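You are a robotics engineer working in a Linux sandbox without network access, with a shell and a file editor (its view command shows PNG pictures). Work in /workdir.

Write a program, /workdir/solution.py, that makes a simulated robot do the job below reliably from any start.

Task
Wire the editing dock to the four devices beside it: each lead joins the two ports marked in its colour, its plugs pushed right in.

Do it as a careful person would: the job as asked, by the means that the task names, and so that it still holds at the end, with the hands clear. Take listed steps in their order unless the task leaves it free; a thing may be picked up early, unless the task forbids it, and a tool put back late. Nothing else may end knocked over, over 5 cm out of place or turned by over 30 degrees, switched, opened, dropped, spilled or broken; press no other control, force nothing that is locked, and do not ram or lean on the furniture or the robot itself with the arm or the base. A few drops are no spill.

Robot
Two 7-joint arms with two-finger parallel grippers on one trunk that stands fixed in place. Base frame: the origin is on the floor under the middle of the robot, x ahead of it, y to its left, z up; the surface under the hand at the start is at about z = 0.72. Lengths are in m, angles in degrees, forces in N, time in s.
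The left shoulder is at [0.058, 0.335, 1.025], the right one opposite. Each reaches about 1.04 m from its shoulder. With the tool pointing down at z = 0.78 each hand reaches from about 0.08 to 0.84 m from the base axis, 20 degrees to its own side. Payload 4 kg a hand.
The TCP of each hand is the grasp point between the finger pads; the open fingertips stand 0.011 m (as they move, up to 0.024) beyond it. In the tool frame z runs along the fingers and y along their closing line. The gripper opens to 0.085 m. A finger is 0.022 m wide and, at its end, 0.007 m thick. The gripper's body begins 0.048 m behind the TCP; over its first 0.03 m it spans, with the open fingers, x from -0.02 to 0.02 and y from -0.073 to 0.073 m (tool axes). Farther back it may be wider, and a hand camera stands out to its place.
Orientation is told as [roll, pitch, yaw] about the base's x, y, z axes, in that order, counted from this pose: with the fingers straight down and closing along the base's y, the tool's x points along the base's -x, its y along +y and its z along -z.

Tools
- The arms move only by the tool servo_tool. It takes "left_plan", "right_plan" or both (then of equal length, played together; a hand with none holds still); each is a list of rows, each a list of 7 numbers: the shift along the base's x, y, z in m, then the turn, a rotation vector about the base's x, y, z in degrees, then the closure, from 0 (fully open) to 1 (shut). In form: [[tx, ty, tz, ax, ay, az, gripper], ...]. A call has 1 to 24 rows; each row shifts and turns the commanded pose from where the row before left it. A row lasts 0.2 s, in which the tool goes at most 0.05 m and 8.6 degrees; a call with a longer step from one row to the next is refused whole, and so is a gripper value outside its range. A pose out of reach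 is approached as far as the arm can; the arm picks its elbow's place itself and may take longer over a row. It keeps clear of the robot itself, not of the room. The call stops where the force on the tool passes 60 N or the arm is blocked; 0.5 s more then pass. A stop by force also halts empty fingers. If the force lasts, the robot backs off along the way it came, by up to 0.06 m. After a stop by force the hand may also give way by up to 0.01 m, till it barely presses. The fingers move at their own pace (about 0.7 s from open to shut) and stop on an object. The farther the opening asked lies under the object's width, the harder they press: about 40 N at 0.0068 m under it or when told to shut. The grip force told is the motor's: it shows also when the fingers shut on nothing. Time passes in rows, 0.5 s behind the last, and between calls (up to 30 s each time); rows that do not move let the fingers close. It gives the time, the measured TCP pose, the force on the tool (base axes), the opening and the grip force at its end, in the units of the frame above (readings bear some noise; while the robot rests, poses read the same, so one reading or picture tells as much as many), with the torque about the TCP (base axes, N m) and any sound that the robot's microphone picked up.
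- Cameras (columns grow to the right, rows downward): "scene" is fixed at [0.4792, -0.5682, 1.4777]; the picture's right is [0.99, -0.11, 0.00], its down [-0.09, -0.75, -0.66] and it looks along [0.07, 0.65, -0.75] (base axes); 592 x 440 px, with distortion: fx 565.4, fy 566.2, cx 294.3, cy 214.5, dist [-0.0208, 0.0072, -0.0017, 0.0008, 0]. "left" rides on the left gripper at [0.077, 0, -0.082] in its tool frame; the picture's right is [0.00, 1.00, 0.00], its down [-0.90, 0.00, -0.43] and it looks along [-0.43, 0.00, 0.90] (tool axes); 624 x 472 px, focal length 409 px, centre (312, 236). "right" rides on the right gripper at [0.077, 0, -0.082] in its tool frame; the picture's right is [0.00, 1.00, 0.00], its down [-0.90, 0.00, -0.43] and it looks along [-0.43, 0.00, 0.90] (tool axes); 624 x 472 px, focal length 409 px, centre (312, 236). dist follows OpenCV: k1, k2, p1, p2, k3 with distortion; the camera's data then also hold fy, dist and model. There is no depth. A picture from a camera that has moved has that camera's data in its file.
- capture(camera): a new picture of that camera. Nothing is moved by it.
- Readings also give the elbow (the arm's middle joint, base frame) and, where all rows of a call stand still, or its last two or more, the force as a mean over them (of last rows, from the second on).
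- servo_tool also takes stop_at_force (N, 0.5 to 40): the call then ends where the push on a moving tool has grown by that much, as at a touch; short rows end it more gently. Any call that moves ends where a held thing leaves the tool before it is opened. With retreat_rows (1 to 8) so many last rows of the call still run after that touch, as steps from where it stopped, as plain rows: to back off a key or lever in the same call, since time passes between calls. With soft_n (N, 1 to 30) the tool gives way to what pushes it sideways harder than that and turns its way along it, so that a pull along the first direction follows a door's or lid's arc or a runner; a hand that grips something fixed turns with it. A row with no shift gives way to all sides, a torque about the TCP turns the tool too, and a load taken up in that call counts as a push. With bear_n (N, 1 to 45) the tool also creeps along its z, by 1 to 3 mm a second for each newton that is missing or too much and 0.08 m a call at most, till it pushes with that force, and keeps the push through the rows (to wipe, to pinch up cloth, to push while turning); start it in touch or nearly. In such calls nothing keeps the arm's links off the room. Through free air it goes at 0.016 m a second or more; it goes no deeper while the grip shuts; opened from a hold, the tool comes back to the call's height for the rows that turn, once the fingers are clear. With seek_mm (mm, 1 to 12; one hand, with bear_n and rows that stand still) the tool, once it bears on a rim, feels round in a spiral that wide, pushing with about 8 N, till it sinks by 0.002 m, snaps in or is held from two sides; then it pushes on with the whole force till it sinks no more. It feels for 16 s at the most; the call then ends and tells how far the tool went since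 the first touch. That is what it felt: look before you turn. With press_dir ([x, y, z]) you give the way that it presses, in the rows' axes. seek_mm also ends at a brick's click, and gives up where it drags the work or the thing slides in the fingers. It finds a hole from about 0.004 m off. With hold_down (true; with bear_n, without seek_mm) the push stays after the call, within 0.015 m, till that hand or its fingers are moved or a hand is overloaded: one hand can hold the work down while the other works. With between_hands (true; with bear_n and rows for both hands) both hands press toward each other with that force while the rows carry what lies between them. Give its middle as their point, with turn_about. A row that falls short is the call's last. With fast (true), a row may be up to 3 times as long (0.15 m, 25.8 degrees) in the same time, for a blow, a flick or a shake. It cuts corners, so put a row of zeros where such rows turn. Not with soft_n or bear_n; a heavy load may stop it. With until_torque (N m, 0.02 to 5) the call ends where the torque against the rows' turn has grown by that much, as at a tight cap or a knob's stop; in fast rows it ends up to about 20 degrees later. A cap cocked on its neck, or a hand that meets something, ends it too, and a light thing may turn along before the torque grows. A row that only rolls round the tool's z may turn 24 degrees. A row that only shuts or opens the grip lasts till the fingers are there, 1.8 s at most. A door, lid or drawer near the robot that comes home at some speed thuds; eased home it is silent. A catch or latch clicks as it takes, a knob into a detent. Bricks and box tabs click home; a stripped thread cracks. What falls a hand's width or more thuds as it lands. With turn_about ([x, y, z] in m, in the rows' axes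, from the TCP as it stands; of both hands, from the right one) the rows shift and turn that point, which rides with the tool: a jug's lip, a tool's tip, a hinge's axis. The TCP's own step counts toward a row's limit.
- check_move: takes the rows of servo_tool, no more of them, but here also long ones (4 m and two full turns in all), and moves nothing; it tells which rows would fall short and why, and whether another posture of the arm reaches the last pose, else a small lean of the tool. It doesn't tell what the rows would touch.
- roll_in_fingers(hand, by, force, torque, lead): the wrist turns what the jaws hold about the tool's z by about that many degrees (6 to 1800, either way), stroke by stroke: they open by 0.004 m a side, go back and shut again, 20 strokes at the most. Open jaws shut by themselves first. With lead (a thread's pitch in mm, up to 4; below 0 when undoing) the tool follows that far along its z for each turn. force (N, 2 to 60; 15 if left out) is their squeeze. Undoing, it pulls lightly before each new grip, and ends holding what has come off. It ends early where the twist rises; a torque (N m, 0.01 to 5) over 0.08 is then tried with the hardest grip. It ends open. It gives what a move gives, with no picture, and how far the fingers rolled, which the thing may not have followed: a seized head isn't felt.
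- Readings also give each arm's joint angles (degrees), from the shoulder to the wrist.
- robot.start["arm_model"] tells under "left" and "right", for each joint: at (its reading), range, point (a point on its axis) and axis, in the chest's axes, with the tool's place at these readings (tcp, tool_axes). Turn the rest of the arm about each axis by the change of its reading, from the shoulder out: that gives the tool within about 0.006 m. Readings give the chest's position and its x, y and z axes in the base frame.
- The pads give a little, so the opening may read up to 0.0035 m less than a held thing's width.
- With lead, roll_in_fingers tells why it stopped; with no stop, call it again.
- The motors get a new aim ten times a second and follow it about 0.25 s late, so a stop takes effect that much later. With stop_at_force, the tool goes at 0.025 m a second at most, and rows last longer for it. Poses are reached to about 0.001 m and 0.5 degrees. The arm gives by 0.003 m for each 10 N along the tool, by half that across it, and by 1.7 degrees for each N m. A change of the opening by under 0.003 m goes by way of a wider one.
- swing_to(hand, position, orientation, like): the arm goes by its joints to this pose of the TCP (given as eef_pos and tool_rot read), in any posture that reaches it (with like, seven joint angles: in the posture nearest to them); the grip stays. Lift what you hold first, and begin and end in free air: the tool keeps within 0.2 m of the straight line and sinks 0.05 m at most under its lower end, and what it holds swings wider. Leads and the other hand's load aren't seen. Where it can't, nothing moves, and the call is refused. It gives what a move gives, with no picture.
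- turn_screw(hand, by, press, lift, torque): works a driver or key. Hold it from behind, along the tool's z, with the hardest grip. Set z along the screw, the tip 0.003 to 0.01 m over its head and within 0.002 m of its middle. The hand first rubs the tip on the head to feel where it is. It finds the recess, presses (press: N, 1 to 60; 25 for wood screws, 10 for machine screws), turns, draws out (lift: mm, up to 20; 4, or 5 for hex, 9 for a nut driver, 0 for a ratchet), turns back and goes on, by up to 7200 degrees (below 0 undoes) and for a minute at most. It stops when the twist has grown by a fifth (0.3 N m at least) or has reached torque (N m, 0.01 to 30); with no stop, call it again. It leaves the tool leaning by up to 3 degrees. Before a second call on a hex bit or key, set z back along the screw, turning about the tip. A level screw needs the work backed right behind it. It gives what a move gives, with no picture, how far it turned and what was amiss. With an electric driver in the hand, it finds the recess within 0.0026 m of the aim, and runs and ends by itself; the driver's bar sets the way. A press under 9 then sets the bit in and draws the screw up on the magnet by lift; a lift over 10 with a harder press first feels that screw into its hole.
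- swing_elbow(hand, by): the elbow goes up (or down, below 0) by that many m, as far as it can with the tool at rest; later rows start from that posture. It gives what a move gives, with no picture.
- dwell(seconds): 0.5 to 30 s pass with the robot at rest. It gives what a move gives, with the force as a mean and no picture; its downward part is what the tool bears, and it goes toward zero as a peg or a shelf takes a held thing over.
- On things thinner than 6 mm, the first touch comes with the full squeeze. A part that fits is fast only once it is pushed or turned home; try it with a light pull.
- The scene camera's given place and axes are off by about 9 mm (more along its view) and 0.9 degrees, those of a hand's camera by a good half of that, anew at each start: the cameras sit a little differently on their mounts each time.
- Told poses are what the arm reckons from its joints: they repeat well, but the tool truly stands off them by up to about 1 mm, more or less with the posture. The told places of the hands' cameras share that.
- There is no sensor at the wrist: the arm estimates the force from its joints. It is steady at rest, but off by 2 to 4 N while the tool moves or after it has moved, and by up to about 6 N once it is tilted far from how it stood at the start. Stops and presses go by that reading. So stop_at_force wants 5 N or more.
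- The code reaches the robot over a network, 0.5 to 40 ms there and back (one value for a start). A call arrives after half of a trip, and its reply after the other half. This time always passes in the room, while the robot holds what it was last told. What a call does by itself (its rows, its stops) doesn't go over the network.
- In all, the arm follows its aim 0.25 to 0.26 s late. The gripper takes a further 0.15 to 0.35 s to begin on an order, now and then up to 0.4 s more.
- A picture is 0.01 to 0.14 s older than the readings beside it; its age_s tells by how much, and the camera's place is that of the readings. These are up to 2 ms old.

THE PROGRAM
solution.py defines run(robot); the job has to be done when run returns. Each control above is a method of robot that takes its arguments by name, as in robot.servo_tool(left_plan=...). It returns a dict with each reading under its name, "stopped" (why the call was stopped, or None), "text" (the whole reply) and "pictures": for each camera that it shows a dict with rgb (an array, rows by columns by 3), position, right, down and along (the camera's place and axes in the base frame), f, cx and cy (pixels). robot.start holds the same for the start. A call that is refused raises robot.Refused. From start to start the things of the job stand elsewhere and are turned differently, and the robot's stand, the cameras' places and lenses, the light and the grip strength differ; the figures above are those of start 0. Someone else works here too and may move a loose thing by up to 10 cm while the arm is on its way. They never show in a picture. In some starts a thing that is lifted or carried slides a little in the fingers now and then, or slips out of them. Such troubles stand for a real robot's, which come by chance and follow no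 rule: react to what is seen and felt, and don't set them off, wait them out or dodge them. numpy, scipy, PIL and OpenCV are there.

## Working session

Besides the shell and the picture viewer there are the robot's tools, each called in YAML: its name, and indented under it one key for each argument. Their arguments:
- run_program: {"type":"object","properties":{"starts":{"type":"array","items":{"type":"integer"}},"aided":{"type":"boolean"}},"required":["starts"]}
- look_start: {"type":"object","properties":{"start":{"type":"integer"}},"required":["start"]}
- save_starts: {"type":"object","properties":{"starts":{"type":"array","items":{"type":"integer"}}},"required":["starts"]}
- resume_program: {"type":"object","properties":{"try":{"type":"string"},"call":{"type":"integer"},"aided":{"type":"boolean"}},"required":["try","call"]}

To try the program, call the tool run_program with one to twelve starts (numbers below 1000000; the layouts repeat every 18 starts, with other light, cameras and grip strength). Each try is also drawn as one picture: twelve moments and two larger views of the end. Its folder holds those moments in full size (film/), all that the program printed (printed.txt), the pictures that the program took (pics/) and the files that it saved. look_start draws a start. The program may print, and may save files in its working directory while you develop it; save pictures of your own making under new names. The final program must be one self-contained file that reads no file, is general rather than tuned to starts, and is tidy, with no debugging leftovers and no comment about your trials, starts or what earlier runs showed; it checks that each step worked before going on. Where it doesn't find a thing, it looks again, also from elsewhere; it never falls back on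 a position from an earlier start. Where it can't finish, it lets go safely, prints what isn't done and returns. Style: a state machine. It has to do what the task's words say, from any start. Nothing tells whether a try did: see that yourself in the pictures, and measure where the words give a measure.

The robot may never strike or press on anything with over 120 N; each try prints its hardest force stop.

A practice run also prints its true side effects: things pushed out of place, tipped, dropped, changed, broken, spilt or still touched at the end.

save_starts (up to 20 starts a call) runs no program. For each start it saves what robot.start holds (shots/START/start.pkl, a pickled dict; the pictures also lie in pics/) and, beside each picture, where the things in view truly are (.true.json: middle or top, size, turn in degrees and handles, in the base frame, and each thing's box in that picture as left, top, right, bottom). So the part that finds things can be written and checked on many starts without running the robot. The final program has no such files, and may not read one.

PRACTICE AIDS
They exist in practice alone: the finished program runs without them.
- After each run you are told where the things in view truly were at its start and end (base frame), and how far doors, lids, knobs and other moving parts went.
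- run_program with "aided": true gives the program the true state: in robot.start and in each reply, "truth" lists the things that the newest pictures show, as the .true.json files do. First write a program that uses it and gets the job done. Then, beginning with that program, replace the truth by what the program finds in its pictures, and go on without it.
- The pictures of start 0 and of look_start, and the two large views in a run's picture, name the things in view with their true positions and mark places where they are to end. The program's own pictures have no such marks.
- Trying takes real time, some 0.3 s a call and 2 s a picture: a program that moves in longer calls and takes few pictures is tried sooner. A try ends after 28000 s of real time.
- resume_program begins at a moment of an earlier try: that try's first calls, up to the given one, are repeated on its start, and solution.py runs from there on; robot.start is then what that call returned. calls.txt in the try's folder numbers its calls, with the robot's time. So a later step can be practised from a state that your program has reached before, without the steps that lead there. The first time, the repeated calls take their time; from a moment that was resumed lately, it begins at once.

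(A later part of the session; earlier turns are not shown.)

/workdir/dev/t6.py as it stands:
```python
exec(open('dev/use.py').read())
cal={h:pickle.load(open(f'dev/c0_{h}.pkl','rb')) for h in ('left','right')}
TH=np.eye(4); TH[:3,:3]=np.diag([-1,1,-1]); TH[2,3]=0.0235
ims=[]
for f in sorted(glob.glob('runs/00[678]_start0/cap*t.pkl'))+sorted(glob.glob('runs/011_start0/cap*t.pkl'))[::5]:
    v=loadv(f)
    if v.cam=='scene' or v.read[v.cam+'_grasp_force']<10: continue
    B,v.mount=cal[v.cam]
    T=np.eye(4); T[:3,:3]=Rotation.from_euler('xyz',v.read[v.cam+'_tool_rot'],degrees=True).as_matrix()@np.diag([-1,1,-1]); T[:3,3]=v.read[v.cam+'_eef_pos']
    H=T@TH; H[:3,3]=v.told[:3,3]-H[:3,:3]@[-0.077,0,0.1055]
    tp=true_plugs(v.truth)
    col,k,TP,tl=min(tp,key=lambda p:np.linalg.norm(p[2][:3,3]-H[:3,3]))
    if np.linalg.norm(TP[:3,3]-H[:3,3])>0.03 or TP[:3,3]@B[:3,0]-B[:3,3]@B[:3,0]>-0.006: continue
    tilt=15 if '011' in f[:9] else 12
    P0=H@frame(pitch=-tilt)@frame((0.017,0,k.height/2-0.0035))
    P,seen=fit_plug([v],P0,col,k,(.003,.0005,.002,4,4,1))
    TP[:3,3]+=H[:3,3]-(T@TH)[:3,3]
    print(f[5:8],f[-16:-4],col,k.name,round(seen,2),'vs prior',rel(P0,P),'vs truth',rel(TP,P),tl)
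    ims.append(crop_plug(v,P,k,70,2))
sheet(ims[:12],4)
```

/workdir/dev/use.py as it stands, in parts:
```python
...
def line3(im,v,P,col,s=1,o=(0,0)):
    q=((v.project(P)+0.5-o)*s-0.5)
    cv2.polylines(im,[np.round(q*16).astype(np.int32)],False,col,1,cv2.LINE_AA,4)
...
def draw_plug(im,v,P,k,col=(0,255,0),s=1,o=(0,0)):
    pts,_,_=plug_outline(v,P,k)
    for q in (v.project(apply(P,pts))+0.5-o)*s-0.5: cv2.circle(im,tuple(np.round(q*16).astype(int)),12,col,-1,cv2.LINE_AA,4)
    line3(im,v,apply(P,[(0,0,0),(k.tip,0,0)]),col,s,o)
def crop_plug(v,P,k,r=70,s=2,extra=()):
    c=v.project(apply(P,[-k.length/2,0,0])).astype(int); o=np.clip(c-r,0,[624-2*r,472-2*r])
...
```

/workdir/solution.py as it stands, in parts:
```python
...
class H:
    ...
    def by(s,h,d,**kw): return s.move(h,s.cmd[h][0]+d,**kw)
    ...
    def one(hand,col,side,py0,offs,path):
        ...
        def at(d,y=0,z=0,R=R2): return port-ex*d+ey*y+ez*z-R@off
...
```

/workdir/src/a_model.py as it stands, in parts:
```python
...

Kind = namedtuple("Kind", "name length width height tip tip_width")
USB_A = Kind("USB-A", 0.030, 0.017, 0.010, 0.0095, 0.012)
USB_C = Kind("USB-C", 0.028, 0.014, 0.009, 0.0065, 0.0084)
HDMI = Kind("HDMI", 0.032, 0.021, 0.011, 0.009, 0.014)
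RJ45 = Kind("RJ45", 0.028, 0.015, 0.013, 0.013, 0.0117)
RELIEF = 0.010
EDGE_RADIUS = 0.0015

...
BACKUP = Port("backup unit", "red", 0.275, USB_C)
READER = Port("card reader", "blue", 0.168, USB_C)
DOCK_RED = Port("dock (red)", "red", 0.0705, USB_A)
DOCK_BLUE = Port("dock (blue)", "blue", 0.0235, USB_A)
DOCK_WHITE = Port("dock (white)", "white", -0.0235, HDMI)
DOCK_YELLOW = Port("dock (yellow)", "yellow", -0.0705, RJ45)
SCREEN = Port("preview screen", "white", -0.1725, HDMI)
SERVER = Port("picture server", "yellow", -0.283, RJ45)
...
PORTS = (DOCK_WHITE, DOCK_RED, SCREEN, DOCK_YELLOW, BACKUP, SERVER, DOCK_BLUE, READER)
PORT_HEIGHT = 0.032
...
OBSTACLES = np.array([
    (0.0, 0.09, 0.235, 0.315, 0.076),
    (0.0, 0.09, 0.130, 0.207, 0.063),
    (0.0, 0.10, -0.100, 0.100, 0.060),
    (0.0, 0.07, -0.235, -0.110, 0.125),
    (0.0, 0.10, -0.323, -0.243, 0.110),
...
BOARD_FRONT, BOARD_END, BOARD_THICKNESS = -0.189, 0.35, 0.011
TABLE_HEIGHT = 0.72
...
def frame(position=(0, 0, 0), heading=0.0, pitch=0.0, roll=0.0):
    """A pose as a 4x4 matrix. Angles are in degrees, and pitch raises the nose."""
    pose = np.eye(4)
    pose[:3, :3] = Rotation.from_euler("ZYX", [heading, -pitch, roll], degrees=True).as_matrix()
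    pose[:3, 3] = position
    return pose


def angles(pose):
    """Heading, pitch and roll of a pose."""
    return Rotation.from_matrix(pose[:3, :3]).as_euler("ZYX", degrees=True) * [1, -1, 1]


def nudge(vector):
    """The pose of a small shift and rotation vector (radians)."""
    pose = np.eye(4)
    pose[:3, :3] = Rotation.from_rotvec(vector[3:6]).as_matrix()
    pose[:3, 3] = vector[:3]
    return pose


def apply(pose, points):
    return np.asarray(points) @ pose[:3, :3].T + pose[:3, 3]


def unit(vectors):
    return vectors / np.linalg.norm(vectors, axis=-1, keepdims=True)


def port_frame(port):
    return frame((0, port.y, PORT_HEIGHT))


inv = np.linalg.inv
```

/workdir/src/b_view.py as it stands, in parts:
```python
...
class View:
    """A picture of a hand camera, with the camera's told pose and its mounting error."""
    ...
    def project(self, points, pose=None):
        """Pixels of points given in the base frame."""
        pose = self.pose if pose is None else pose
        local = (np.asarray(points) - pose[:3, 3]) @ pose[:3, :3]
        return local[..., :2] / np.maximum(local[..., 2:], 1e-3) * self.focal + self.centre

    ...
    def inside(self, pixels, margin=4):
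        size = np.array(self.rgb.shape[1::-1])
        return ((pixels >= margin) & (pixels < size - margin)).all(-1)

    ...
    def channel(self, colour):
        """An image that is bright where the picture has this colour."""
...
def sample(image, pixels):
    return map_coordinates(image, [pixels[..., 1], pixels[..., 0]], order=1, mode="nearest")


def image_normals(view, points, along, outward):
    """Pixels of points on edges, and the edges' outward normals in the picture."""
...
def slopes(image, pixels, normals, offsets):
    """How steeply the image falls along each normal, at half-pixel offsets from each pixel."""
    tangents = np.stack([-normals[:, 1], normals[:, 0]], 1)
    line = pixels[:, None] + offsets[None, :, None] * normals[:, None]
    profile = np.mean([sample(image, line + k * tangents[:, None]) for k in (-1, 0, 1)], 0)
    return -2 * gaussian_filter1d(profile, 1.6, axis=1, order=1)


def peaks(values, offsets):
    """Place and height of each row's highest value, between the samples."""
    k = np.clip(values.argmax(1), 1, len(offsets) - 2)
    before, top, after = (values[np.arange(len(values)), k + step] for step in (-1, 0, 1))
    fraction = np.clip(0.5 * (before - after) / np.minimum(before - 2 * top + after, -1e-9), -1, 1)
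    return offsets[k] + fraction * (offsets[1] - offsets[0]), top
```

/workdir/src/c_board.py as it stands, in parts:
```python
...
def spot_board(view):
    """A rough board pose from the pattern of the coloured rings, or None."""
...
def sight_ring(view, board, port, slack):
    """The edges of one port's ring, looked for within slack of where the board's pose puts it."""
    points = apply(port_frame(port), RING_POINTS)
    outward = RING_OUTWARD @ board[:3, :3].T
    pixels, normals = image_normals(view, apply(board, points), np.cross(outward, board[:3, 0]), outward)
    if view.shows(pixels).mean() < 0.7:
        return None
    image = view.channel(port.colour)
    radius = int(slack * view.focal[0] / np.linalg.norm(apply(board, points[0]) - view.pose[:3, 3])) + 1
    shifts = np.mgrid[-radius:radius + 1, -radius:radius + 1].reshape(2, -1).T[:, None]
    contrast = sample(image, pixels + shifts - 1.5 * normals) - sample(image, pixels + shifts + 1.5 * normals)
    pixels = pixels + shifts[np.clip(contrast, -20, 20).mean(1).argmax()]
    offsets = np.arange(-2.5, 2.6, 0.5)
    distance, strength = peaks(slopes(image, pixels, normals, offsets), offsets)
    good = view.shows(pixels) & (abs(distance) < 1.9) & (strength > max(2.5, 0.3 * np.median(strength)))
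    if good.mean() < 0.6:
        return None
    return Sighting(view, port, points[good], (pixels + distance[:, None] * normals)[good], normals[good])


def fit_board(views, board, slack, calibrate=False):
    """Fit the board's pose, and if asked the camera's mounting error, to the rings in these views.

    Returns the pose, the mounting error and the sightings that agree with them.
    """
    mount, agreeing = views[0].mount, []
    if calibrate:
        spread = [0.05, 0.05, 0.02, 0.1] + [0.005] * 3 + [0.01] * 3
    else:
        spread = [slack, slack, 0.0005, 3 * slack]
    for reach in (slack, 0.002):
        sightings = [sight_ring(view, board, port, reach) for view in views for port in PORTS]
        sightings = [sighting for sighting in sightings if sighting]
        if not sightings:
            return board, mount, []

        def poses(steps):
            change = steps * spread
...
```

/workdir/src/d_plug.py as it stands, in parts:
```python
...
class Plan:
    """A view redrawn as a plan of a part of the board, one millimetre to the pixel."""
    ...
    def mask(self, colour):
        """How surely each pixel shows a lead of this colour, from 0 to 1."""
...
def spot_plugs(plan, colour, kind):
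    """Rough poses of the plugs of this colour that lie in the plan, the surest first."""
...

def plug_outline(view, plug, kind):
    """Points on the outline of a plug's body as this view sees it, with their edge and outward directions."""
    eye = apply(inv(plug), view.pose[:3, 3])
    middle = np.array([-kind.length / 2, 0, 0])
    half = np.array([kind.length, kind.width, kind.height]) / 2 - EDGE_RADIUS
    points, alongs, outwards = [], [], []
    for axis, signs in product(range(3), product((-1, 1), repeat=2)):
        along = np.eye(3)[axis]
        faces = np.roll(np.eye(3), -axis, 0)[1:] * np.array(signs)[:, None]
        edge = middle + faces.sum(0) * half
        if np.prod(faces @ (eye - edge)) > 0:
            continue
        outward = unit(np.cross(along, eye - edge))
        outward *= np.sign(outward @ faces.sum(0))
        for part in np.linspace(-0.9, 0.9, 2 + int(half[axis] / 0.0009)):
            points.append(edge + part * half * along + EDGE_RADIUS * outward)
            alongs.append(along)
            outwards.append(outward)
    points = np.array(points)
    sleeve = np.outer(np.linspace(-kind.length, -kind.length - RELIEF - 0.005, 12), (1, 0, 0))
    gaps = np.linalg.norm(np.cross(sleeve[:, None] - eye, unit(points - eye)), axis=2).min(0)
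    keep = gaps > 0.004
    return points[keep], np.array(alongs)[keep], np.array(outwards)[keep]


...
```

View /workdir/view/a.png

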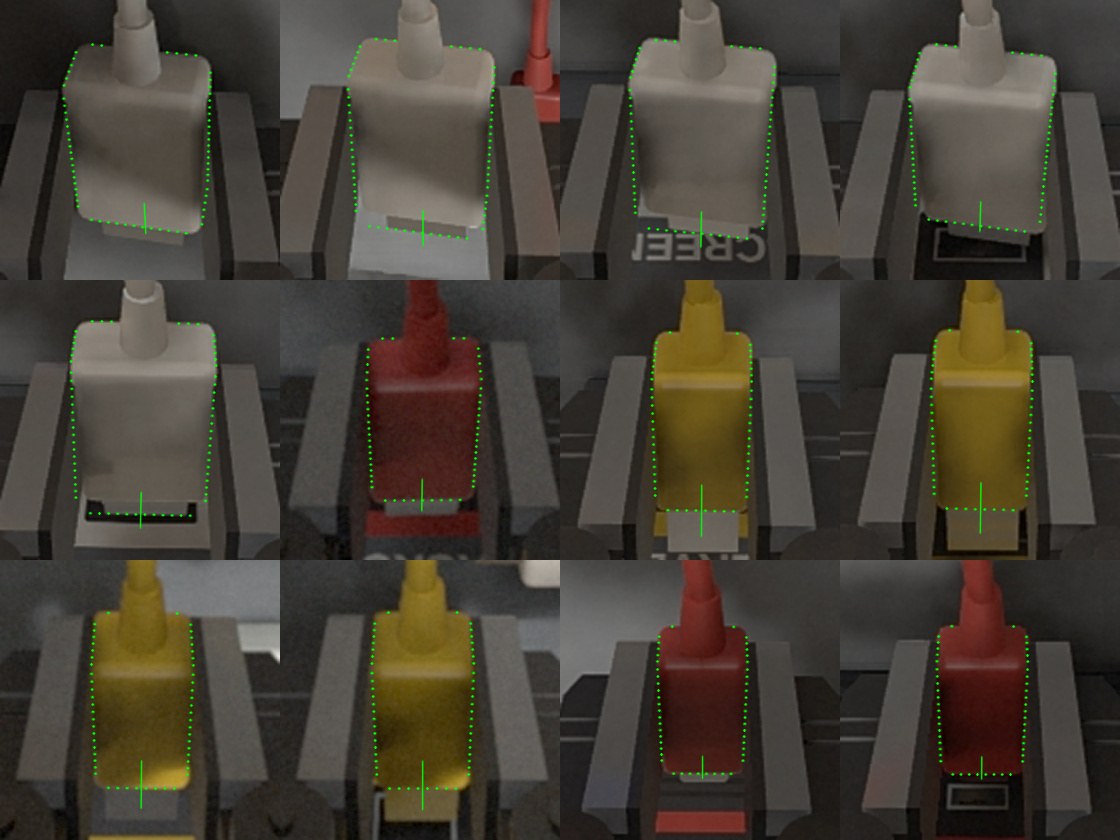

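```bash
cd /workdir && python - <<'EOF'
s=open('src/a_model.py').read()
s=s.replace('"name length width height tip tip_width"','"name length width height tip tip_width tip_height"')
s=s.replace('0.0095, 0.012)','0.0095, 0.012, 0.0045)').replace('0.0065, 0.0084)','0.0065, 0.0084, 0.003)').replace('0.009, 0.014)','0.009, 0.014, 0.005)').replace('0.013, 0.0117)','0.013, 0.0117, 0.008)')
open('src/a_model.py','w').write(s)
s=open('src/d_plug.py').read()
i=s.index('def plug_outline')
s=s[:i]+'''def box_outline(eye, middle, size, radius):
    """Points on the outline of a rounded box seen from eye, with their edge and outward directions."""
    half, rows = np.array(size) / 2 - radius, []
    for axis, signs in product(range(3), product((-1, 1), repeat=2)):
        along = np.eye(3)[axis]
        faces = np.roll(np.eye(3), -axis, 0)[1:] * np.array(signs)[:, None]
        edge = middle + faces.sum(0) * half
        if np.prod(faces @ (eye - edge)) < 0:
            outward = unit(np.cross(along, eye - edge))
            outward *= np.sign(outward @ faces.sum(0))
            for part in np.linspace(-0.9, 0.9, 2 + int(half[axis] / 0.0009)):
                rows.append((edge + part * half * along + radius * outward, along, outward))
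    return np.array(rows)


def plug_outline(view, plug, kind):
    """The outlines of a plug's body and of its metal tip, as far as this view sees them."""
    eye = apply(inv(plug), view.pose[:3, 3])
    middle, size = np.array([-kind.length / 2, 0, 0]), np.array([kind.length, kind.width, kind.height])
    body = box_outline(eye, middle, size, EDGE_RADIUS)
    sleeve = np.outer(np.linspace(-kind.length, -kind.length - RELIEF - 0.005, 12), (1, 0, 0))
    gaps = np.linalg.norm(np.cross(sleeve[:, None] - eye, unit(body[:, 0] - eye)), axis=2).min(0)
    tip = box_outline(eye, np.array([kind.tip / 2, 0, 0]), (kind.tip, kind.tip_width, kind.tip_height), 0.0004)
    rays = tip[:, None, 0] + unit(eye - tip[:, None, 0]) * np.linspace(0, 0.03, 31)[:, None]
    covered = (abs(rays - middle) < size / 2 + 0.0002).all(2).any(1)
    return body[gaps > 0.004], tip[~covered]


class Outline:
    """One part of a plug's outline in one view, and the image in which it shows best."""

    def __init__(self, view, plug, rows, colour):
        self.view, self.points = view, rows[:, 0]
        self.image, self.signed = view.channel(colour), colour != "white"
        self.flank = (abs(rows[:, 2, 1]) > 0.7) & self.signed
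        along, outward = rows[:, 1] @ plug[:3, :3].T, rows[:, 2] @ plug[:3, :3].T
        self.pixels, self.normals = image_normals(view, apply(plug, self.points), along, outward)

    def contrast(self, fall):
        return fall if self.signed else np.maximum(fall, -0.8 * fall)

    def scores(self, poses, blur):
        """For each pose, roughly how many of the points have an edge under them."""
        pixels = self.view.project(np.einsum("nij,kj->nki", poses[:, :3, :3], self.points) + poses[:, None, :3, 3])
        fall = sample(self.image, pixels - blur * self.normals) - sample(self.image, pixels + blur * self.normals)
        return np.tanh(self.contrast(fall) / 15).sum(1)

    def snap(self, reach):
        """Move the pixels onto the nearest edges in the image."""
        offsets = np.arange(-reach, reach + 0.1, 0.5)
        distance, strength = peaks(self.contrast(slopes(self.image, self.pixels, self.normals, offsets)), offsets)
        self.found = self.view.inside(self.pixels) & (strength > 2) & (abs(distance) < reach - 0.5)
        self.pixels = self.pixels + distance[:, None] * self.normals

    def misses(self, plug, shading):
        """How far the pose puts the points from their edges. Shade makes flanks look a little narrow."""
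        offset = ((self.view.project(apply(plug, self.points)) - self.pixels) * self.normals).sum(1)
        return (offset - shading * self.flank)[self.found]


def fit_plug(views, plug, colour, kind, spread):
    """Fit a plug's pose to its outline in the views.

    spread tells how far off the given pose may be: three shifts (m), then roll, pitch and heading (degrees).
    Returns the pose and the share of the body's outline that was seen where the pose puts it.
    """
    spread = np.r_[spread[:3], np.radians(spread[3:])]
    middle = frame((-kind.length / 2, 0, 0))

    def pose_of(steps):
        return plug @ middle @ nudge(steps[:6] * spread) @ inv(middle)

    def outlines(pose):
        parts = [(view, *plug_outline(view, pose, kind)) for view in views]
        return ([Outline(view, pose, body, colour) for view, body, _ in parts],
                [Outline(view, pose, tip, "white") for view, _, tip in parts if len(tip)])

    steps, draws = np.zeros(7), np.random.default_rng(0)
    bodies, tips = outlines(plug)
    count = sum(len(body.points) for body in bodies)
    for width, blur in ((1.0, 3.0), (0.4, 2.0), (0.2, 1.5)):
        trials = np.vstack([steps, steps + width * np.c_[draws.standard_normal((500, 6)), np.zeros(500)]])
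        poses = np.array([pose_of(trial) for trial in trials])
        scores = sum(part.scores(poses, blur) for part in bodies + tips) / count
        steps = trials[(scores - 0.006 * (trials ** 2).sum(1)).argmax()]

    for reach in (4, 3, 3):
        bodies, tips = outlines(pose_of(steps))
        for part in bodies + tips:
            part.snap(reach)

        def costs(trial):
            pose = pose_of(trial)
            return np.r_[np.concatenate([weight * np.arcsinh(part.misses(pose, 1.5 * trial[6]) / 0.5)
                                         for parts, weight in ((bodies, 1), (tips, 0.5)) for part in parts]), 2.5 * trial]

        steps = least_squares(costs, steps).x
    pose = pose_of(steps)
    seen = sum((abs(body.misses(pose, np.clip(1.5 * steps[6], 0, 1.2))) < 1).sum() for body in bodies)
    return pose, float(seen / sum(len(body.points) for body in bodies))
'''
open('src/d_plug.py','w').write(s)
s=open('dev/use.py').read()
s=s.replace("pts,_,_=plug_outline(v,P,k)","pts=np.concatenate(plug_outline(v,P,k))[:,0]").replace("    line3(im,v,apply(P,[(0,0,0),(k.tip,0,0)]),col,s,o)\n","")
open('dev/use.py','w').write(s)
EOF
sed -i 's/(.003,.0005,.002,4,4,1)/(.003,.0007,.0008,4,4,1)/' dev/t6.py; python dev/t6.py | sed 's/vs prior.*vs truth//'
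```

```text
006 cap_002_left white HDMI 0.62  [-0.9  0.5 -0.2] [-1.3 -2.4 -2. ] 90
006 cap_003_left white HDMI 0.72  [-1.5 -0.9  0.5] [-2.4 -2.5 -4. ] 90
006 cap_005_left white HDMI 0.59  [-0.9 -0.5  0.4] [-1.6 -3.   6.5] 90
006 cap_007_left white HDMI 0.58  [-1.1 -0.9  0.2] [-2.1 -2.6  5.3] 90
007 cap_004_left white HDMI 0.67  [ 0.4 -1.   0.2] [-1.  -0.1  0.1] 90
007 ap_011_right red USB-A 0.77  [ 0.1 -0.8 -2.1] [ 1.1 -4.7 -0.1] 86
007 cap_018_left yellow RJ45 0.78  [-0.2 -0.5  1.7] [-0.6  4.3  0.2] 98
007 cap_019_left yellow RJ45 0.67  [-0.3 -0.2  1.9] [-0.4  3.6  0.3] 97
008 ap_001_right yellow RJ45 0.81  [-0.4 -0.8 -0.8] [-0.2 -2.7  0.6] 90
008 ap_002_right yellow RJ45 0.74  [-0.6 -0.5 -0.4] [ 0.3 -1.8  0. ] 90
008 cap_008_left red USB-C 0.76  [ 0.7 -0.6 -0.2] [-0.  -1.6 -0.3] 90
008 cap_009_left red USB-C 0.72  [ 1.4 -0.3 -0.2] [-0.2 -0.6 -0.4] 90
011 ap_001_right red USB-A 0.75  [-1.9 -1.   0. ] [ 0.3 -3.3  0.6] 90
011 ap_006_right red USB-A 0.81  [-2.4 -1.1 -0.3] [-0.1 -5.4  1. ] 88
011 ap_011_right red USB-A 0.82  [-2.6 -0.7  0. ] [ 0.2 -5.5  0.6] 88
011 cap_016_left yellow RJ45 0.69  [-2.7 -0.1  1.6] [-0.3 -4.6  1.6] 88
011 cap_021_left yellow RJ45 0.7  [-3. -0.  2.] [ 0.7 -4.   0.3] 89
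011 cap_026_left yellow RJ45 0.7  [-4.2 -0.6  1.3] [ 0.4 -5.6  0.7] 87
```

View /workdir/view/a.png

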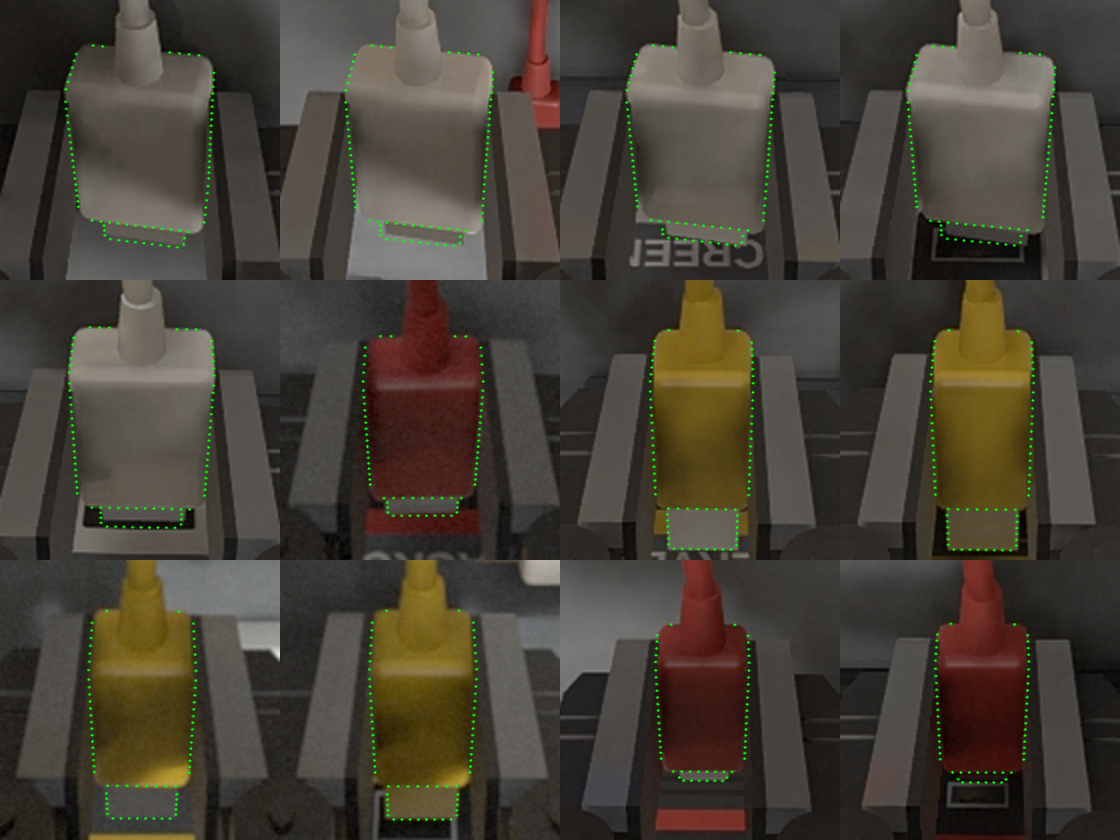

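```bash
cd /workdir && sed -i 's/^EDGE_RADIUS = 0.0015/EDGE_RADIUS = 0.002/' src/a_model.py && sed -i 's/spread = \[slack, slack, 0.0005, 3 \* slack\]/spread = [slack, slack, 1e-5, slack]/; s/if good.mean() < 0.6:/if good.mean() < 0.5:/' src/c_board.py && cat > src/e_arm.py <<'EOF'


# ---------------------------------------------------------------- the arms

FINGERTIP = 0.0235
WRIST = np.array([0, 0, 0.333])
CAMERA = np.array([-0.077, 0, 0.1055])
CAMERA_AXIS = np.array([0.43, 0, -0.903])
WIDE_OPEN = 0.085
NEAREST, EASY, FARTHEST = 0.265, 0.70, 0.725

# With the wrist turned over, the last joint is in mid-range and the hand can face either way along the board.
TURNED_WRIST = [-25, 32, -62, 83, -150, -82, -40]
PLAIN_WRIST = [-25, 32, -62, 83, 30, 82, 140]


class Interrupted(Exception):
    """A move was stopped or fell short."""


class Arm:
    """One arm with its gripper and camera. Poses are those of the hand frame, as its camera tells places."""

    def __init__(self, robot, side):
        self.robot, self.side = robot, side
        self.sign = 1 if side == "left" else -1
        self.reading = robot.start
        model = robot.start["arm_model"][side]
        self.shoulder = robot.start["chest position"] + model["point"][1] @ np.array(robot.start["chest axes"])
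        self.closure = 0.0
        self.bias = np.zeros(3)
        self.mount = np.eye(4)
        self.board_height = None
        self.heard = ""

    @property
    def pose(self):
        roll, pitch, yaw = self.reading[self.side + "_tool_rot"]
        return frame(self.reading[self.side + "_eef_pos"] + self.bias, yaw, -pitch, roll) @ frame((0, 0, -FINGERTIP))

    @property
    def opening(self):
        return self.reading[self.side + "_grip_width"]

    def stretch(self, pose):
        """How far the wrist is from the shoulder at this pose."""
        return np.linalg.norm(apply(pose, WRIST) - self.shoulder)

    def nearest_reachable(self, pose):
        """The pose, shifted level if it lies too near to the shoulder or too far from it."""
        out = apply(pose, WRIST) - self.shoulder
        level = np.sqrt(np.clip(out @ out, NEAREST ** 2, FARTHEST ** 2) - out[2] ** 2)
        return frame((*(unit(out[:2]) * level - out[:2]), 0)) @ pose

    def look(self):
        return View(self.robot.capture(camera=self.side)["pictures"][self.side], self.opening, self.mount)

    def play(self, rows, **options):
        """Run rows of shift and turn with the present grip. Returns why they stopped, or None."""
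        plan = [[*map(float, row), self.closure] for row in rows]
        self.reading = self.robot.servo_tool(**{self.side + "_plan": plan}, **options)
        self.heard += " ".join(line for line in self.reading["text"].split("\n") if line.startswith("heard"))
        return self.reading["stopped"]

    def move(self, *poses, step=0.045, turn=8.0):
        """Go through the poses in straight lines, by at most step (m) and turn (degrees) a row."""
        rows, last = [], self.pose
        for pose in poses:
            shift = apply(pose, (0, 0, FINGERTIP)) - apply(last, (0, 0, FINGERTIP))
            twist = Rotation.from_matrix(pose[:3, :3] @ last[:3, :3].T).as_rotvec(degrees=True)
            count = int(max(np.linalg.norm(shift) / step, np.linalg.norm(twist) / turn)) + 1
            rows += [np.r_[shift, twist] / count] * count
            last = pose
        for first in range(0, len(rows), 24):
            stopped = self.play(rows[first:first + 24])
            if stopped:
                raise Interrupted(stopped)

    def settle(self, pose, step=0.01):
        """Go to a pose, and correct what the arm missed it by."""
        for _ in range(3):
            self.move(pose, step=step)
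            miss = inv(pose) @ self.pose
            if np.linalg.norm(miss[:3, 3]) < 0.0009 and abs(angles(miss)).max() < 0.8:
                return
        if np.linalg.norm(miss[:3, 3]) > 0.004 or abs(angles(miss)).max() > 3:
            raise Interrupted("the pose is out of reach")

    def grip(self, opening):
        self.closure = float(np.clip(1 - opening / WIDE_OPEN, 0, 1))
        self.play(np.zeros((3, 6)))

    def get_ready(self):
        """Swing to the working posture in front of the shoulder."""
        place = (self.shoulder + (0.43, -0.085 * self.sign, 0.025)).tolist()
        for posture in (TURNED_WRIST, PLAIN_WRIST, TURNED_WRIST):
            try:
                self.reading = self.robot.swing_to(hand=self.side, position=place, orientation=[0, 0, 0], like=posture)
            except self.robot.Refused:
                continue
            if posture is TURNED_WRIST and not self.reading["stopped"]:
                return

    def rise(self, height):
        """Draw the hand up along its fingers, if it is under this height."""
        pose = self.pose
        if pose[2, 3] < height - 0.003:
            self.move(pose @ frame((0, 0, (height - pose[2, 3]) / pose[2, 2])), step=0.03)

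    def park(self):
        self.move(frame(self.shoulder + (0.34, 0.04 * self.sign, 0)))


def gripper_points(opening):
    """Points on the gripper and its camera, in the hand frame."""
    half = opening / 2
    heights = np.arange(0, 0.14, 0.005)
    widths = np.interp(heights, (0, 0.02, 0.051, 0.095, 0.11, 0.135),
                       (half + 0.008, half + 0.012, half + 0.031, max(0.067, half + 0.031), 0.067, 0.045))
    depths = np.interp(heights, (0, 0.03, 0.051, 0.1, 0.115), (0.011, 0.012, 0.02, 0.02, 0.038))
    body = [(x * depth, y * width, z) for z, width, depth in zip(heights, widths, depths)
            for x, y in product((-1, 0, 1), np.linspace(-1, 1, 9))]
    return np.vstack([body, CAMERA + list(product(np.linspace(-0.022, 0.022, 4), repeat=3))])


def clearance(hand, points):
    """The least distance from the gripper's points to the devices and handles, for a pose in the board frame."""
    x, y, z = apply(hand, points).T[..., None]
    x0, x1, y0, y1, top = OBSTACLES.T
    return np.maximum.reduce([x0 - x, x - x1, y0 - y, y - y1, z - top]).min()


def aim_camera(target, distance, heading, pitch, roll):
    """The hand's pose that puts the target in the middle of its picture."""
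    return frame(target, heading, pitch, roll) @ frame(-CAMERA - distance * CAMERA_AXIS)
EOF
cat > src/f_grasp.py <<'EOF'


# ---------------------------------------------------------------- planning a grasp and a way to the port

Grasp = namedtuple("Grasp", "landing beside final opening")
PAD_SETBACK = 0.018
TILT = 15
COLOURS = ("red", "blue", "yellow", "white")


def level(pose):
    """The pose's footprint on the board."""
    return frame((pose[0, 3], pose[1, 3], 0), angles(pose)[0])


def straddle(spot, opening, ahead, aside, tilt, roll):
    """The hand's pose with its lowest finger corner just over the board, relative to a footprint."""
    height = 0.0013 + 0.011 * np.sin(np.radians(tilt)) + (opening / 2 + 0.007) * abs(np.sin(np.radians(roll)))
    return spot @ frame((ahead, aside, height), 0, tilt, roll)


def finger_prints(spot, opening, ahead):
    """Points of the board that the two fingertips would come down on."""
    across = opening / 2 + np.linspace(0, 0.008, 5)
    return apply(spot, list(product(ahead + np.linspace(-0.013, 0.013, 14), np.r_[across, -across], [0.002])))


def plan_grasp(plug, kind, clutter=None):
    """How to take a plug (board frame) by its flanks, or None.

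    The fingers land where no cable lies and slide along the plug to their place. Close to a device they come down
    leaning away from it, and draw the plug aside as they straighten.
    """
    spot, opening = level(plug), kind.width + 0.008
    points = gripper_points(opening)
    slides = [0.0]
    if clutter:
        slides = sorted(np.arange(-0.036, 0.049, 0.006), key=lambda slide: 1.5 * abs(slide) - 0.5 * slide
                        + 2.0 * clutter(finger_prints(spot, opening, slide - PAD_SETBACK)).mean())
    leans = [(0, 0)] + [(side * shift, -side * roll) for roll, shift, side in
                        product((5, 10, 14), (0.008, 0.016, 0.024, 0.032), (1, -1))]
    for slide, (aside, roll), tilt in product(slides, leans, (TILT, 22, 28)):
        poses = [straddle(spot, opening, slide - PAD_SETBACK, 0, tilt, roll),
                 straddle(spot, opening, -PAD_SETBACK, 0, tilt, roll),
                 straddle(spot, opening, -PAD_SETBACK, aside, tilt, 0)]
        if all(clearance(pose, points) > 0.003 for pose in [*poses[::-1], poses[0] @ frame((0, 0, 0.04))]):
            return Grasp(*poses, opening)
    return None


def way_to_port(plug, port, round_others):
    """Poses (board frame) that lead a lifted plug in front of its port.

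    A plug that has to cross the board draws its cable out from under the connected leads by going round their loops.
    """
    x, y = plug[:2, 3]
    side = np.sign(y - port.y)
    way = []
    if abs(y - port.y) > 0.13:
        if round_others:
            way = [frame((min(x, -0.20), y - 0.02 * side, 0.04), 85 * side),
                   frame((-0.29, y - 0.095 * side, 0.04), 70 * side),
                   frame((-0.23, port.y + 0.03 * side, 0.065), 25 * side)]
        else:
            way = [frame((min(x, -0.13), y - 0.055 * side, 0.055), 45 * side)]
    return way
EOF
cat > src/g_job.py <<'EOF'


# ---------------------------------------------------------------- the job

TRAVEL_HEIGHT = 0.145
MAX_TRIES = 8
CALIBRATION_VIEWS = ((0.34, 0, 20, 0), (0.25, 35, 20, 0), (0.27, 0, 3, 0), (0.25, -35, 20, 0),
                     (0.24, 0, 35, 0), (0.23, 0, 22, 15), (0.23, 0, 22, -15))
# Changes to the aim for one try after another: height (m), pitch and roll (degrees).
AIM_CHANGES = ((0, 0, 0), (0.002, 3, 0), (-0.003, 0, 3), (0.004, -3, -3))


class Wiring:
    """The state machine. Each state is a method that returns the next one."""

    def __init__(self, robot):
        self.robot = robot
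        self.arms = [Arm(robot, "right"), Arm(robot, "left")]
        self.arm = None
        self.board = None
        self.done = set()
        self.tries = dict.fromkeys(PORTS, 0)
        self.searches = self.inspections = 0
        self.port = self.plug = self.sighted_in = self.grasp = self.held = None
        self.aims = 0

    def run(self):
        state = self.get_ready
        while state:
            try:
                state = state()
            except (Interrupted, self.robot.Refused) as trouble:
                print(f"{state.__name__}: {trouble}")
                state = self.recover if state not in (self.recover, self.finish) else None

    # ------------------------------------------------------------ helpers

    def use(self, arm):
        """Make this arm the working one, with the other out of its way."""
        if self.arm not in (arm, None):
            self.arm.rise(self.board[2, 3] + TRAVEL_HEIGHT)
            self.arm.park()
        self.arm = arm
        if arm.board_height:
            self.board[2, 3] = arm.board_height

    def choose_arm(self, *poses):
        """Use the arm that reaches these poses (board frame) best, but keep the present one if it does so easily."""
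        def stretch(arm):
            return max(arm.stretch(self.board @ pose) for pose in poses)

        if stretch(self.arm) > EASY:
            self.use(min((arm for arm in self.arms if arm.board_height), key=stretch))

    def travel(self, pose, opening=WIDE_OPEN):
        """Take the empty hand over the devices to a pose (board frame), coming down along the fingers."""
        self.arm.rise(self.board[2, 3] + TRAVEL_HEIGHT)
        self.arm.closure = 1 - opening / WIDE_OPEN
        above = pose @ frame((0, 0, max(TRAVEL_HEIGHT - pose[2, 3], 0) / pose[2, 2]))
        self.arm.move(*(self.arm.nearest_reachable(self.board @ place) for place in (above, pose)))

    def track_board(self, view):
        """Bring the board's pose up to date from a view. Returns whether the view showed enough of it."""
        board, _, rings = fit_board([view], self.board, 0.006)
        if len(rings) < 2 and (rough := spot_board(view)) is not None:
            rough[2, 3] = self.board[2, 3]
            board, _, rings = fit_board([view], rough, 0.015)
        moved = np.linalg.norm(board[:2, 3] - self.board[:2, 3]) > 0.003
        if len(rings) < (2 if moved else 1):
            return False
        self.board = board
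        return True

    def holds_plug(self):
        return abs(self.arm.opening - self.port.kind.width) < 0.0022

    def hand_for(self, plug):
        """The hand's pose in the base frame that puts the held plug at this pose (board frame)."""
        return self.board @ plug @ inv(self.held)

    def depth(self):
        """Where the held plug's shoulder is along the port's axis; 0 is right in."""
        return (inv(self.board) @ self.arm.pose @ self.held)[0, 3]

    def seating(self, view, port):
        """The pose (board frame) of the plug that this view shows in a port, or None."""
        plug, seen = fit_plug([view], self.board @ port_frame(port) @ frame((-0.001, 0, 0)), port.colour, port.kind,
                              (0.003, 0.0005, 0.0003, 1, 1.5, 1.5))
        return inv(self.board) @ plug if seen > 0.45 else None

    # ------------------------------------------------------------ states: getting to know the place

    def get_ready(self):
        for arm in self.arms:
            arm.get_ready()
            arm.park()
        return self.find_board

    def find_board(self):
        """Look round with both hands until the port marks are in view."""
        self.searches += 1
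        if self.searches > 6:
            print("The dock was not found.")
            return self.finish
        for reach, heading, arm in product((0.36, 0.24), (0, 35, -35, 70), self.arms[::-1]):
            place = frame(arm.shoulder, heading * arm.sign - 10 * arm.sign) @ frame((reach, 0, 0), 10 * arm.sign, 12)
            arm.closure = 0.0
            arm.move(place)
            self.board = spot_board(arm.look())
            arm.park()
            if self.board is not None:
                return self.calibrate
        return self.find_board

    def calibrate(self):
        """Measure the board, and how each camera sits on its hand, from several sides."""
        for arm in self.arms:
            poses = [aim_camera((0, 0.06 * arm.sign, PORT_HEIGHT), *view) for view in CALIBRATION_VIEWS]
            if arm.board_height or arm.stretch(self.board @ poses[0]) > FARTHEST + 0.02:
                continue
            self.use(arm)
            self.travel(poses[0])
            views, biases = [], []
            for pose in poses:
                arm.move(arm.nearest_reachable(self.board @ pose))
                views.append(arm.look())
                biases.append(arm.bias + views[-1].told[:3, 3] - apply(arm.pose, CAMERA))
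                if len(views) == 1 and (rough := spot_board(views[0])) is not None:
                    self.board = rough
            board, mount, rings = fit_board(views, self.board, 0.018, calibrate=True)
            if len(rings) < 15:
                return self.back_off_and_search
            self.board, arm.mount, arm.bias, arm.board_height = board, mount, np.mean(biases, 0), board[2, 3]
        if not any(arm.board_height for arm in self.arms):
            return self.back_off_and_search
        self.use(self.arm or next(arm for arm in self.arms if arm.board_height))
        return self.next_port

    def back_off_and_search(self):
        if self.arm:
            self.arm.rise(TABLE_HEIGHT + BOARD_THICKNESS + TRAVEL_HEIGHT)
            self.arm.park()
        return self.find_board

    # ------------------------------------------------------------ states: one plug

    def next_port(self):
        waiting = [port for port in PORTS if port not in self.done and self.tries[port] < MAX_TRIES]
        if not waiting:
            return self.inspect
        self.port = min(waiting, key=lambda port: self.tries[port] // (MAX_TRIES // 2))
        self.tries[self.port] += 1
        return self.find_plug

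    def find_plug(self):
        """Look the board over for a free plug that fits the port, first on the side where its cable comes from."""
        port = self.port
        side = np.sign(port.y) if abs(port.y) > 0.1 else -np.sign(port.y)
        kinds = {other.kind for other in PORTS if other.colour == port.colour}
        for x, y in ((-0.10, 0.2 * side), (-0.10, 0), (-0.10, -0.2 * side), (-0.2, 0.2 * side), (-0.2, -0.2 * side)):
            pose = frame((x, y, 0.17), 0, 5)
            self.choose_arm(pose)
            self.travel(pose)
            view = self.arm.look()
            if not self.track_board(view):
                return self.back_off_and_search
            found = []
            plan = Plan(view, self.board, port.kind.height / 2, (x - 0.04, y), 0.2)
            for rough in spot_plugs(plan, port.colour, port.kind)[:4]:
                fits = {kind: fit_plug([view], rough, port.colour, kind, (0.003, 0.002, 0.001, 3, 3, 6)) for kind in kinds}
                plug, seen = fits[port.kind]
                if seen > 0.5 and seen >= max(other for _, other in fits.values()) and not self.is_plugged(view, plug):
                    found.append(inv(self.board) @ plug)
            if found:
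                self.plug, self.sighted_in = max(found, key=lambda plug: side * plug[1, 3]), (self.arm, view)
                return self.approach
        print(f"No free plug was seen for the {port.name}.")
        return self.next_port

    def is_plugged(self, view, plug):
        """Whether what seems to lie at this pose is really a plug that sits in its port."""
        middle = view.project(apply(plug, (-0.015, 0, 0)))
        return any(np.linalg.norm(view.project(apply(self.board @ port_frame(port), (-0.015, 0, 0))) - middle) < 15
                   for port in self.done if port.colour == self.port.colour)

    def approach(self):
        """Hover over the plug, see that it is still there, and choose where the fingers come down."""
        port = self.port
        grasp = plan_grasp(self.plug, port.kind)
        if grasp is None:
            print(f"The plug for the {port.name} lies where the hand has no room.")
            return self.next_port
        self.choose_arm(grasp.final, port_frame(port) @ frame((-PAD_SETBACK, 0, 0), 0, TILT))
        self.travel(grasp.beside @ frame((0, 0, 0.06)), grasp.opening)
        views = [self.arm.look()]
        expected = self.board @ self.plug
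        plug, seen = fit_plug(views, expected, port.colour, port.kind, (0.003, 0.003, 0.001, 4, 4, 4))
        if seen < 0.45:
            return self.next_port
        if self.sighted_in[0] is self.arm and np.linalg.norm(plug[:3, 3] - expected[:3, 3]) < 0.004:
            views.append(self.sighted_in[1])
            plug, _ = fit_plug(views, plug, port.colour, port.kind, (0.001, 0.001, 0.0015, 4, 4, 2))
        self.plug = inv(self.board) @ plug
        plans = [Plan(view, self.board, 0.003, self.plug[:2, 3], 0.08) for view in views]
        masks = [np.max([plan.mask(colour) for colour in COLOURS], 0) for plan in plans]
        self.grasp = plan_grasp(self.plug, port.kind, lambda points: np.max(
            [plan.at(mask, apply(self.board, points)) for plan, mask in zip(plans, masks)], 0))
        return self.take if self.grasp else self.next_port

    def take(self):
        arm, grasp = self.arm, self.grasp
        landing, beside, final = (self.board @ pose for pose in grasp[:3])
        arm.move(landing @ frame((0, 0, 0.04)), step=0.025)
        arm.settle(landing @ frame((0, 0, 0.016)))
        arm.move(landing, beside, final, step=0.005, turn=2.5)
        arm.grip(0)
        if not self.holds_plug():
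            print(f"The fingers missed the plug for the {self.port.name}.")
            return self.let_go
        held = inv(arm.pose) @ self.board @ grasp.final @ inv(grasp.beside) @ self.plug
        held = inv(arm.pose) @ self.board @ frame(grasp.final[:3, 3] * [1, 1, 0] - grasp.beside[:3, 3] * [1, 1, 0]) @ self.plug
        self.held = frame(held[:3, 3] * [1, 0, 1], 0, angles(held)[1], angles(held)[2] / 2)
        self.aims = 0
        return self.carry

    def carry(self):
        arm = self.arm
        arm.move(frame((0, 0, 0.035)) @ arm.pose, step=0.015)
        free_end = not any(port.colour == self.port.colour for port in self.done)
        way = way_to_port(inv(self.board) @ arm.pose @ self.held, self.port, free_end and bool(self.done))
        if way:
            arm.move(*(arm.nearest_reachable(self.hand_for(pose)) for pose in way), step=0.022, turn=6)
        return self.aim

    def aim(self):
        """Measure the port, then the plug in the fingers."""
        arm, port = self.arm, self.port
        for aside in (0, -0.08 * np.sign(port.y)):
            arm.move(arm.nearest_reachable(self.board @ frame((-0.105, port.y + aside, 0.058), 0, 28)), step=0.02, turn=6)
            if not self.holds_plug():
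                return self.let_go
            if self.track_board(arm.look()):
                break
        else:
            return self.set_down
        arm.move(self.hand_for(frame((-0.085, port.y, 0.045))), step=0.02, turn=6)
        view = arm.look()
        for spread in ((0.003, 0.0007, 0.0008, 4, 4, 1), (0.006, 0.0007, 0.003, 6, 10, 1)):
            plug, seen = fit_plug([view], arm.pose @ self.held, port.colour, port.kind, spread)
            if seen > 0.5:
                self.held = inv(arm.pose) @ plug
                break
        else:
            return self.set_down
        if clearance(port_frame(port) @ inv(self.held), gripper_points(port.kind.width)) < 0.0015:
            return self.set_down
        return self.insert

    def insert(self):
        """Feel the plug into the port and push till it snaps home."""
        arm, port = self.arm, self.port
        height, pitch, roll = AIM_CHANGES[self.aims]
        self.aims += 1

        def poised(gap):
            # Pushing tips the hand forward, so the plug starts with its nose a little up.
            return self.hand_for(frame((-gap, port.y, PORT_HEIGHT + height), 0, 3 + pitch, roll) @ frame((-port.kind.tip, 0, 0)))

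        arm.move(poised(0.02), step=0.02)
        arm.settle(poised(0.005))
        arm.heard = ""
        inward = self.board[:3, 0].tolist()
        arm.play(np.zeros((3, 6)), bear_n=15, seek_mm=5, press_dir=inward)
        if "snap" not in arm.heard and self.holds_plug() and self.depth() > 0.002 - port.kind.tip:
            self.rock_home()
        if not self.holds_plug():
            return self.let_go
        if "snap" in arm.heard and self.depth() > -0.004:
            return self.release
        arm.move(frame(-0.025 * self.board[:3, 0]) @ arm.pose, step=0.005)
        return self.aim if self.aims < len(AIM_CHANGES) else self.set_down

    def rock_home(self):
        """Push a plug that has entered its port harder, rocking it a little."""
        arm = self.arm
        inward, left = self.board[:3, 0], self.board[:3, 1]
        pivot = (arm.pose @ self.held)[:3, 3] - apply(arm.pose, (0, 0, FINGERTIP))
        turns = [-1.5 * left] * 2 + [1.5 * sign * inward for sign in (1, 1, -1, -1, -1, -1, 1, 1)] + [0 * left] * 3
        arm.play([np.r_[0, 0, 0, turn] for turn in turns], bear_n=18, press_dir=inward.tolist(), turn_about=pivot.tolist())

    def release(self):
        """Let the plug go and see that it sits right in."""
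        arm, port = self.arm, self.port
        arm.grip(port.kind.width + 0.008)
        self.held = None
        arm.move(arm.pose @ frame((0, 0, 0.025)), step=0.01)
        arm.closure = 0.0
        arm.move(arm.pose @ frame((0, 0, 0.06)), step=0.02)
        view = arm.look()
        self.track_board(view)
        plug = self.seating(view, port)
        if plug is not None and plug[0, 3] > -0.002:
            print(f"Connected: {port.name}.")
            self.done.add(port)
        return self.next_port

    # ------------------------------------------------------------ states: trouble and the end

    def set_down(self):
        """Lay the held plug on the board to take it afresh."""
        plug = inv(self.board) @ self.arm.pose @ self.held
        spot = frame((np.clip(plug[0, 3], -0.13, -0.06), np.clip(plug[1, 3], -0.27, 0.27), 0), angles(plug)[0])
        low = self.board @ straddle(spot, self.arm.opening, -PAD_SETBACK, 0, TILT, 0) @ frame((0, 0, 0.005))
        self.arm.move(frame((0, 0, 0.03)) @ low, low, step=0.012, turn=6)
        return self.let_go

    def let_go(self):
        self.held = None
        self.arm.grip(min(self.arm.opening + 0.012, WIDE_OPEN))
        self.arm.rise(self.board[2, 3] + TRAVEL_HEIGHT)
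        return self.next_port

    def recover(self):
        if self.port is None:
            return self.back_off_and_search
        self.tries[self.port] += self.held is not None
        if self.held is not None and self.holds_plug() and self.tries[self.port] <= MAX_TRIES:
            return self.set_down
        return self.let_go

    def inspect(self):
        """Look at every connected plug once more; one that has come loose is connected again."""
        self.inspections += 1
        for group in ((READER, BACKUP), (DOCK_RED, DOCK_BLUE, DOCK_WHITE, DOCK_YELLOW), (SCREEN, SERVER)):
            pose = aim_camera((-0.01, np.mean([port.y for port in group]), PORT_HEIGHT), 0.24, 0, 12, 0)
            self.choose_arm(pose)
            self.travel(pose)
            view = self.arm.look()
            self.track_board(view)
            for port in self.done.intersection(group):
                plug = self.seating(view, port)
                if plug is None or plug[0, 3] < -0.0025:
                    print(f"The plug of the {port.name} is not right in.")
                    self.done.remove(port)
        retry = any(port not in self.done and self.tries[port] < MAX_TRIES for port in PORTS)
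        return self.next_port if retry and self.inspections < 4 else self.finish

    def finish(self):
        if self.arm:
            self.arm.rise(TABLE_HEIGHT + BOARD_THICKNESS + TRAVEL_HEIGHT)
            self.arm.park()
        missing = [port.name for port in PORTS if port not in self.done]
        print("Not done: no plug in the " + ", ".join(missing) + "." if missing else "All four leads are connected.")
        return None


def run(robot):
    Wiring(robot).run()
EOF
cat > src/z_dev.py <<'EOF'


# ======== development logging ========
import pickle, time as _time
np.set_printoptions(precision=4, suppress=True, linewidth=200)
_KINDS={17:USB_A,14:USB_C,21:HDMI,15:RJ45}
_S={'n':0,'state':'','job':None,'truth':None,'calls':0}
_log=open('log.txt','w')
def _p(*a): print(*a,file=_log,flush=True)
def _fmt(D): return '%s %s'%((D[:3,3]*1e3).round(1),angles(D).round(1))
class _Proxy:
    def __init__(s,r): s._r=r; s.start=r.start; s.Refused=r.Refused; s.last=r.start
    def __getattr__(s,name):
        f=getattr(s._r,name)
        def call(**kw):
            out=f(**kw); _S['calls']+=1
            if name=='capture':
                _S['n']+=1; job=_S['job']; _S['truth']=out.get('truth')
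                arm=[a for a in job.arms if a.side==kw['camera']][0]
                pickle.dump(dict(pictures=out['pictures'],truth=out.get('truth'),read={k:v for k,v in s.last.items() if k not in('pictures','arm_model')},tag=_S['state'],
                    extra=dict(board=None if job.board is None else job.board.copy(),mount=arm.mount,hand=arm.pose,bias=arm.bias,held=job.held,plug=job.plug,port=job.port and PORTS.index(job.port))),open('cap_%03d.pkl'%_S['n'],'wb'))
                _p('   pic',_S['n'],kw['camera'])
            else:
                s.last=out
                extra=[l for l in out['text'].split('\n') if not l.startswith(('stops so','stopped','time','left_','right_','chest','left j','right j'))]
                side='left' if 'left_plan' in kw or kw.get('hand')=='left' else 'right'
                F=np.array(out[side+'_wrist_force'])
                if out['stopped'] or extra or np.linalg.norm(F)>5: _p('   call',_S['calls'],side,'F',F,'w',out[side+'_grip_width'],(out['stopped'] or '')[:150],extra)
            return out
        return call
def _near(P,colour):
    best=None
    for t in _S['truth'] or []:
        if t['name']==colour+' plug':
            k=_KINDS[round(t['size'][0]*1000)]
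            T=frame(t['centre'],t['yaw']+90,t['tilt']-90)@frame((t['size'][2]/2-k.tip,0,0)); T[:3,3]+=_S['job'].arm.bias
            if best is None or np.linalg.norm(T[:3,3]-P[:3,3])<np.linalg.norm(best[:3,3]-P[:3,3]): best=T
    return '' if best is None else 'err '+_fmt(inv(best)@P)
_fit_plug=fit_plug
def fit_plug(views,plug,colour,kind,spread):
    P,seen=_fit_plug(views,plug,colour,kind,spread)
    _p('   fit',colour,kind.name,len(views),'seen %.2f'%seen,'at',_fmt(inv(_S['job'].board)@P),'moved',_fmt(inv(plug)@P),_near(P,colour)); return P,seen
_fit_board=fit_board
def fit_board(views,board,slack,calibrate=False):
    B,M,r=_fit_board(views,board,slack,calibrate)
    _p('   board',len(r),'rings',_fmt(inv(board)@B),*(['abs',_fmt(B),'mount',_fmt(M)] if calibrate else [])); return B,M,r
def _wrap(name):
    f=getattr(Wiring,name)
    def g(self):
        _S['state']=name
        if name=='find_plug': _p('=====',self.port.name,'try',self.tries[self.port])
        info=''
        if name=='take': info='slide %.0f aside %.0f tilt %.0f roll %.0f'%((inv(self.grasp.beside)@self.grasp.landing)[0,3]*1e3,(inv(level(self.plug))@self.grasp.final)[1,3]*1e3,angles(self.grasp.final)[1],angles(self.grasp.beside)[2])
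        if name in('carry','insert'): info='w %.4f held %s'%(self.arm.opening,_fmt(self.held))
        if name=='carry': info+=' dev '+_fmt(inv(self.board@self.grasp.final)@self.arm.pose)
        if name=='release': info='plug at '+_fmt(inv(self.board@port_frame(self.port))@self.arm.pose@self.held)+' stretch %.3f'%self.arm.stretch(self.arm.pose)
        if name=='next_port' and not self.done: info='bias %s'%[(a.bias*1e3).round(1) for a in self.arms]
        _p(name,self.arm.side if self.arm else '','t=%.0f c=%d'%(self.robot.last['time'],_S['calls']),info)
        return f(self)
    g.__name__=name; setattr(Wiring,name,g)
for _n in [n for n,f in vars(Wiring).items() if callable(f) and f.__code__.co_argcount==1 and not f.__code__.co_flags&4 and n not in('run','holds_plug','depth')]: _wrap(_n)
_print=print
def print(*a,**k):
    if 'file' in k: return _print(*a,**k)
    _print('>>',*a,file=_log,flush=True)
    if not str(a[0]).startswith('Connected'): _print(*a)
def run(robot):
    job=_S['job']=Wiring(_Proxy(robot)); job.run()
EOF
cat > dev/build.sh <<'EOF'
#!/bin/bash
cd /workdir
if [ "$1" = final ]; then cat src/[a-y]_*.py > solution.py; else cat src/[a-z]_*.py > solution.py; fi
python -m py_compile solution.py
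EOF
chmod +x dev/build.sh; sed -i '/held = inv(arm.pose) @ self.board @ grasp.final @ inv(grasp.beside) @ self.plug/d' src/g_job.py; dev/build.sh
```

```text
(no output)
```

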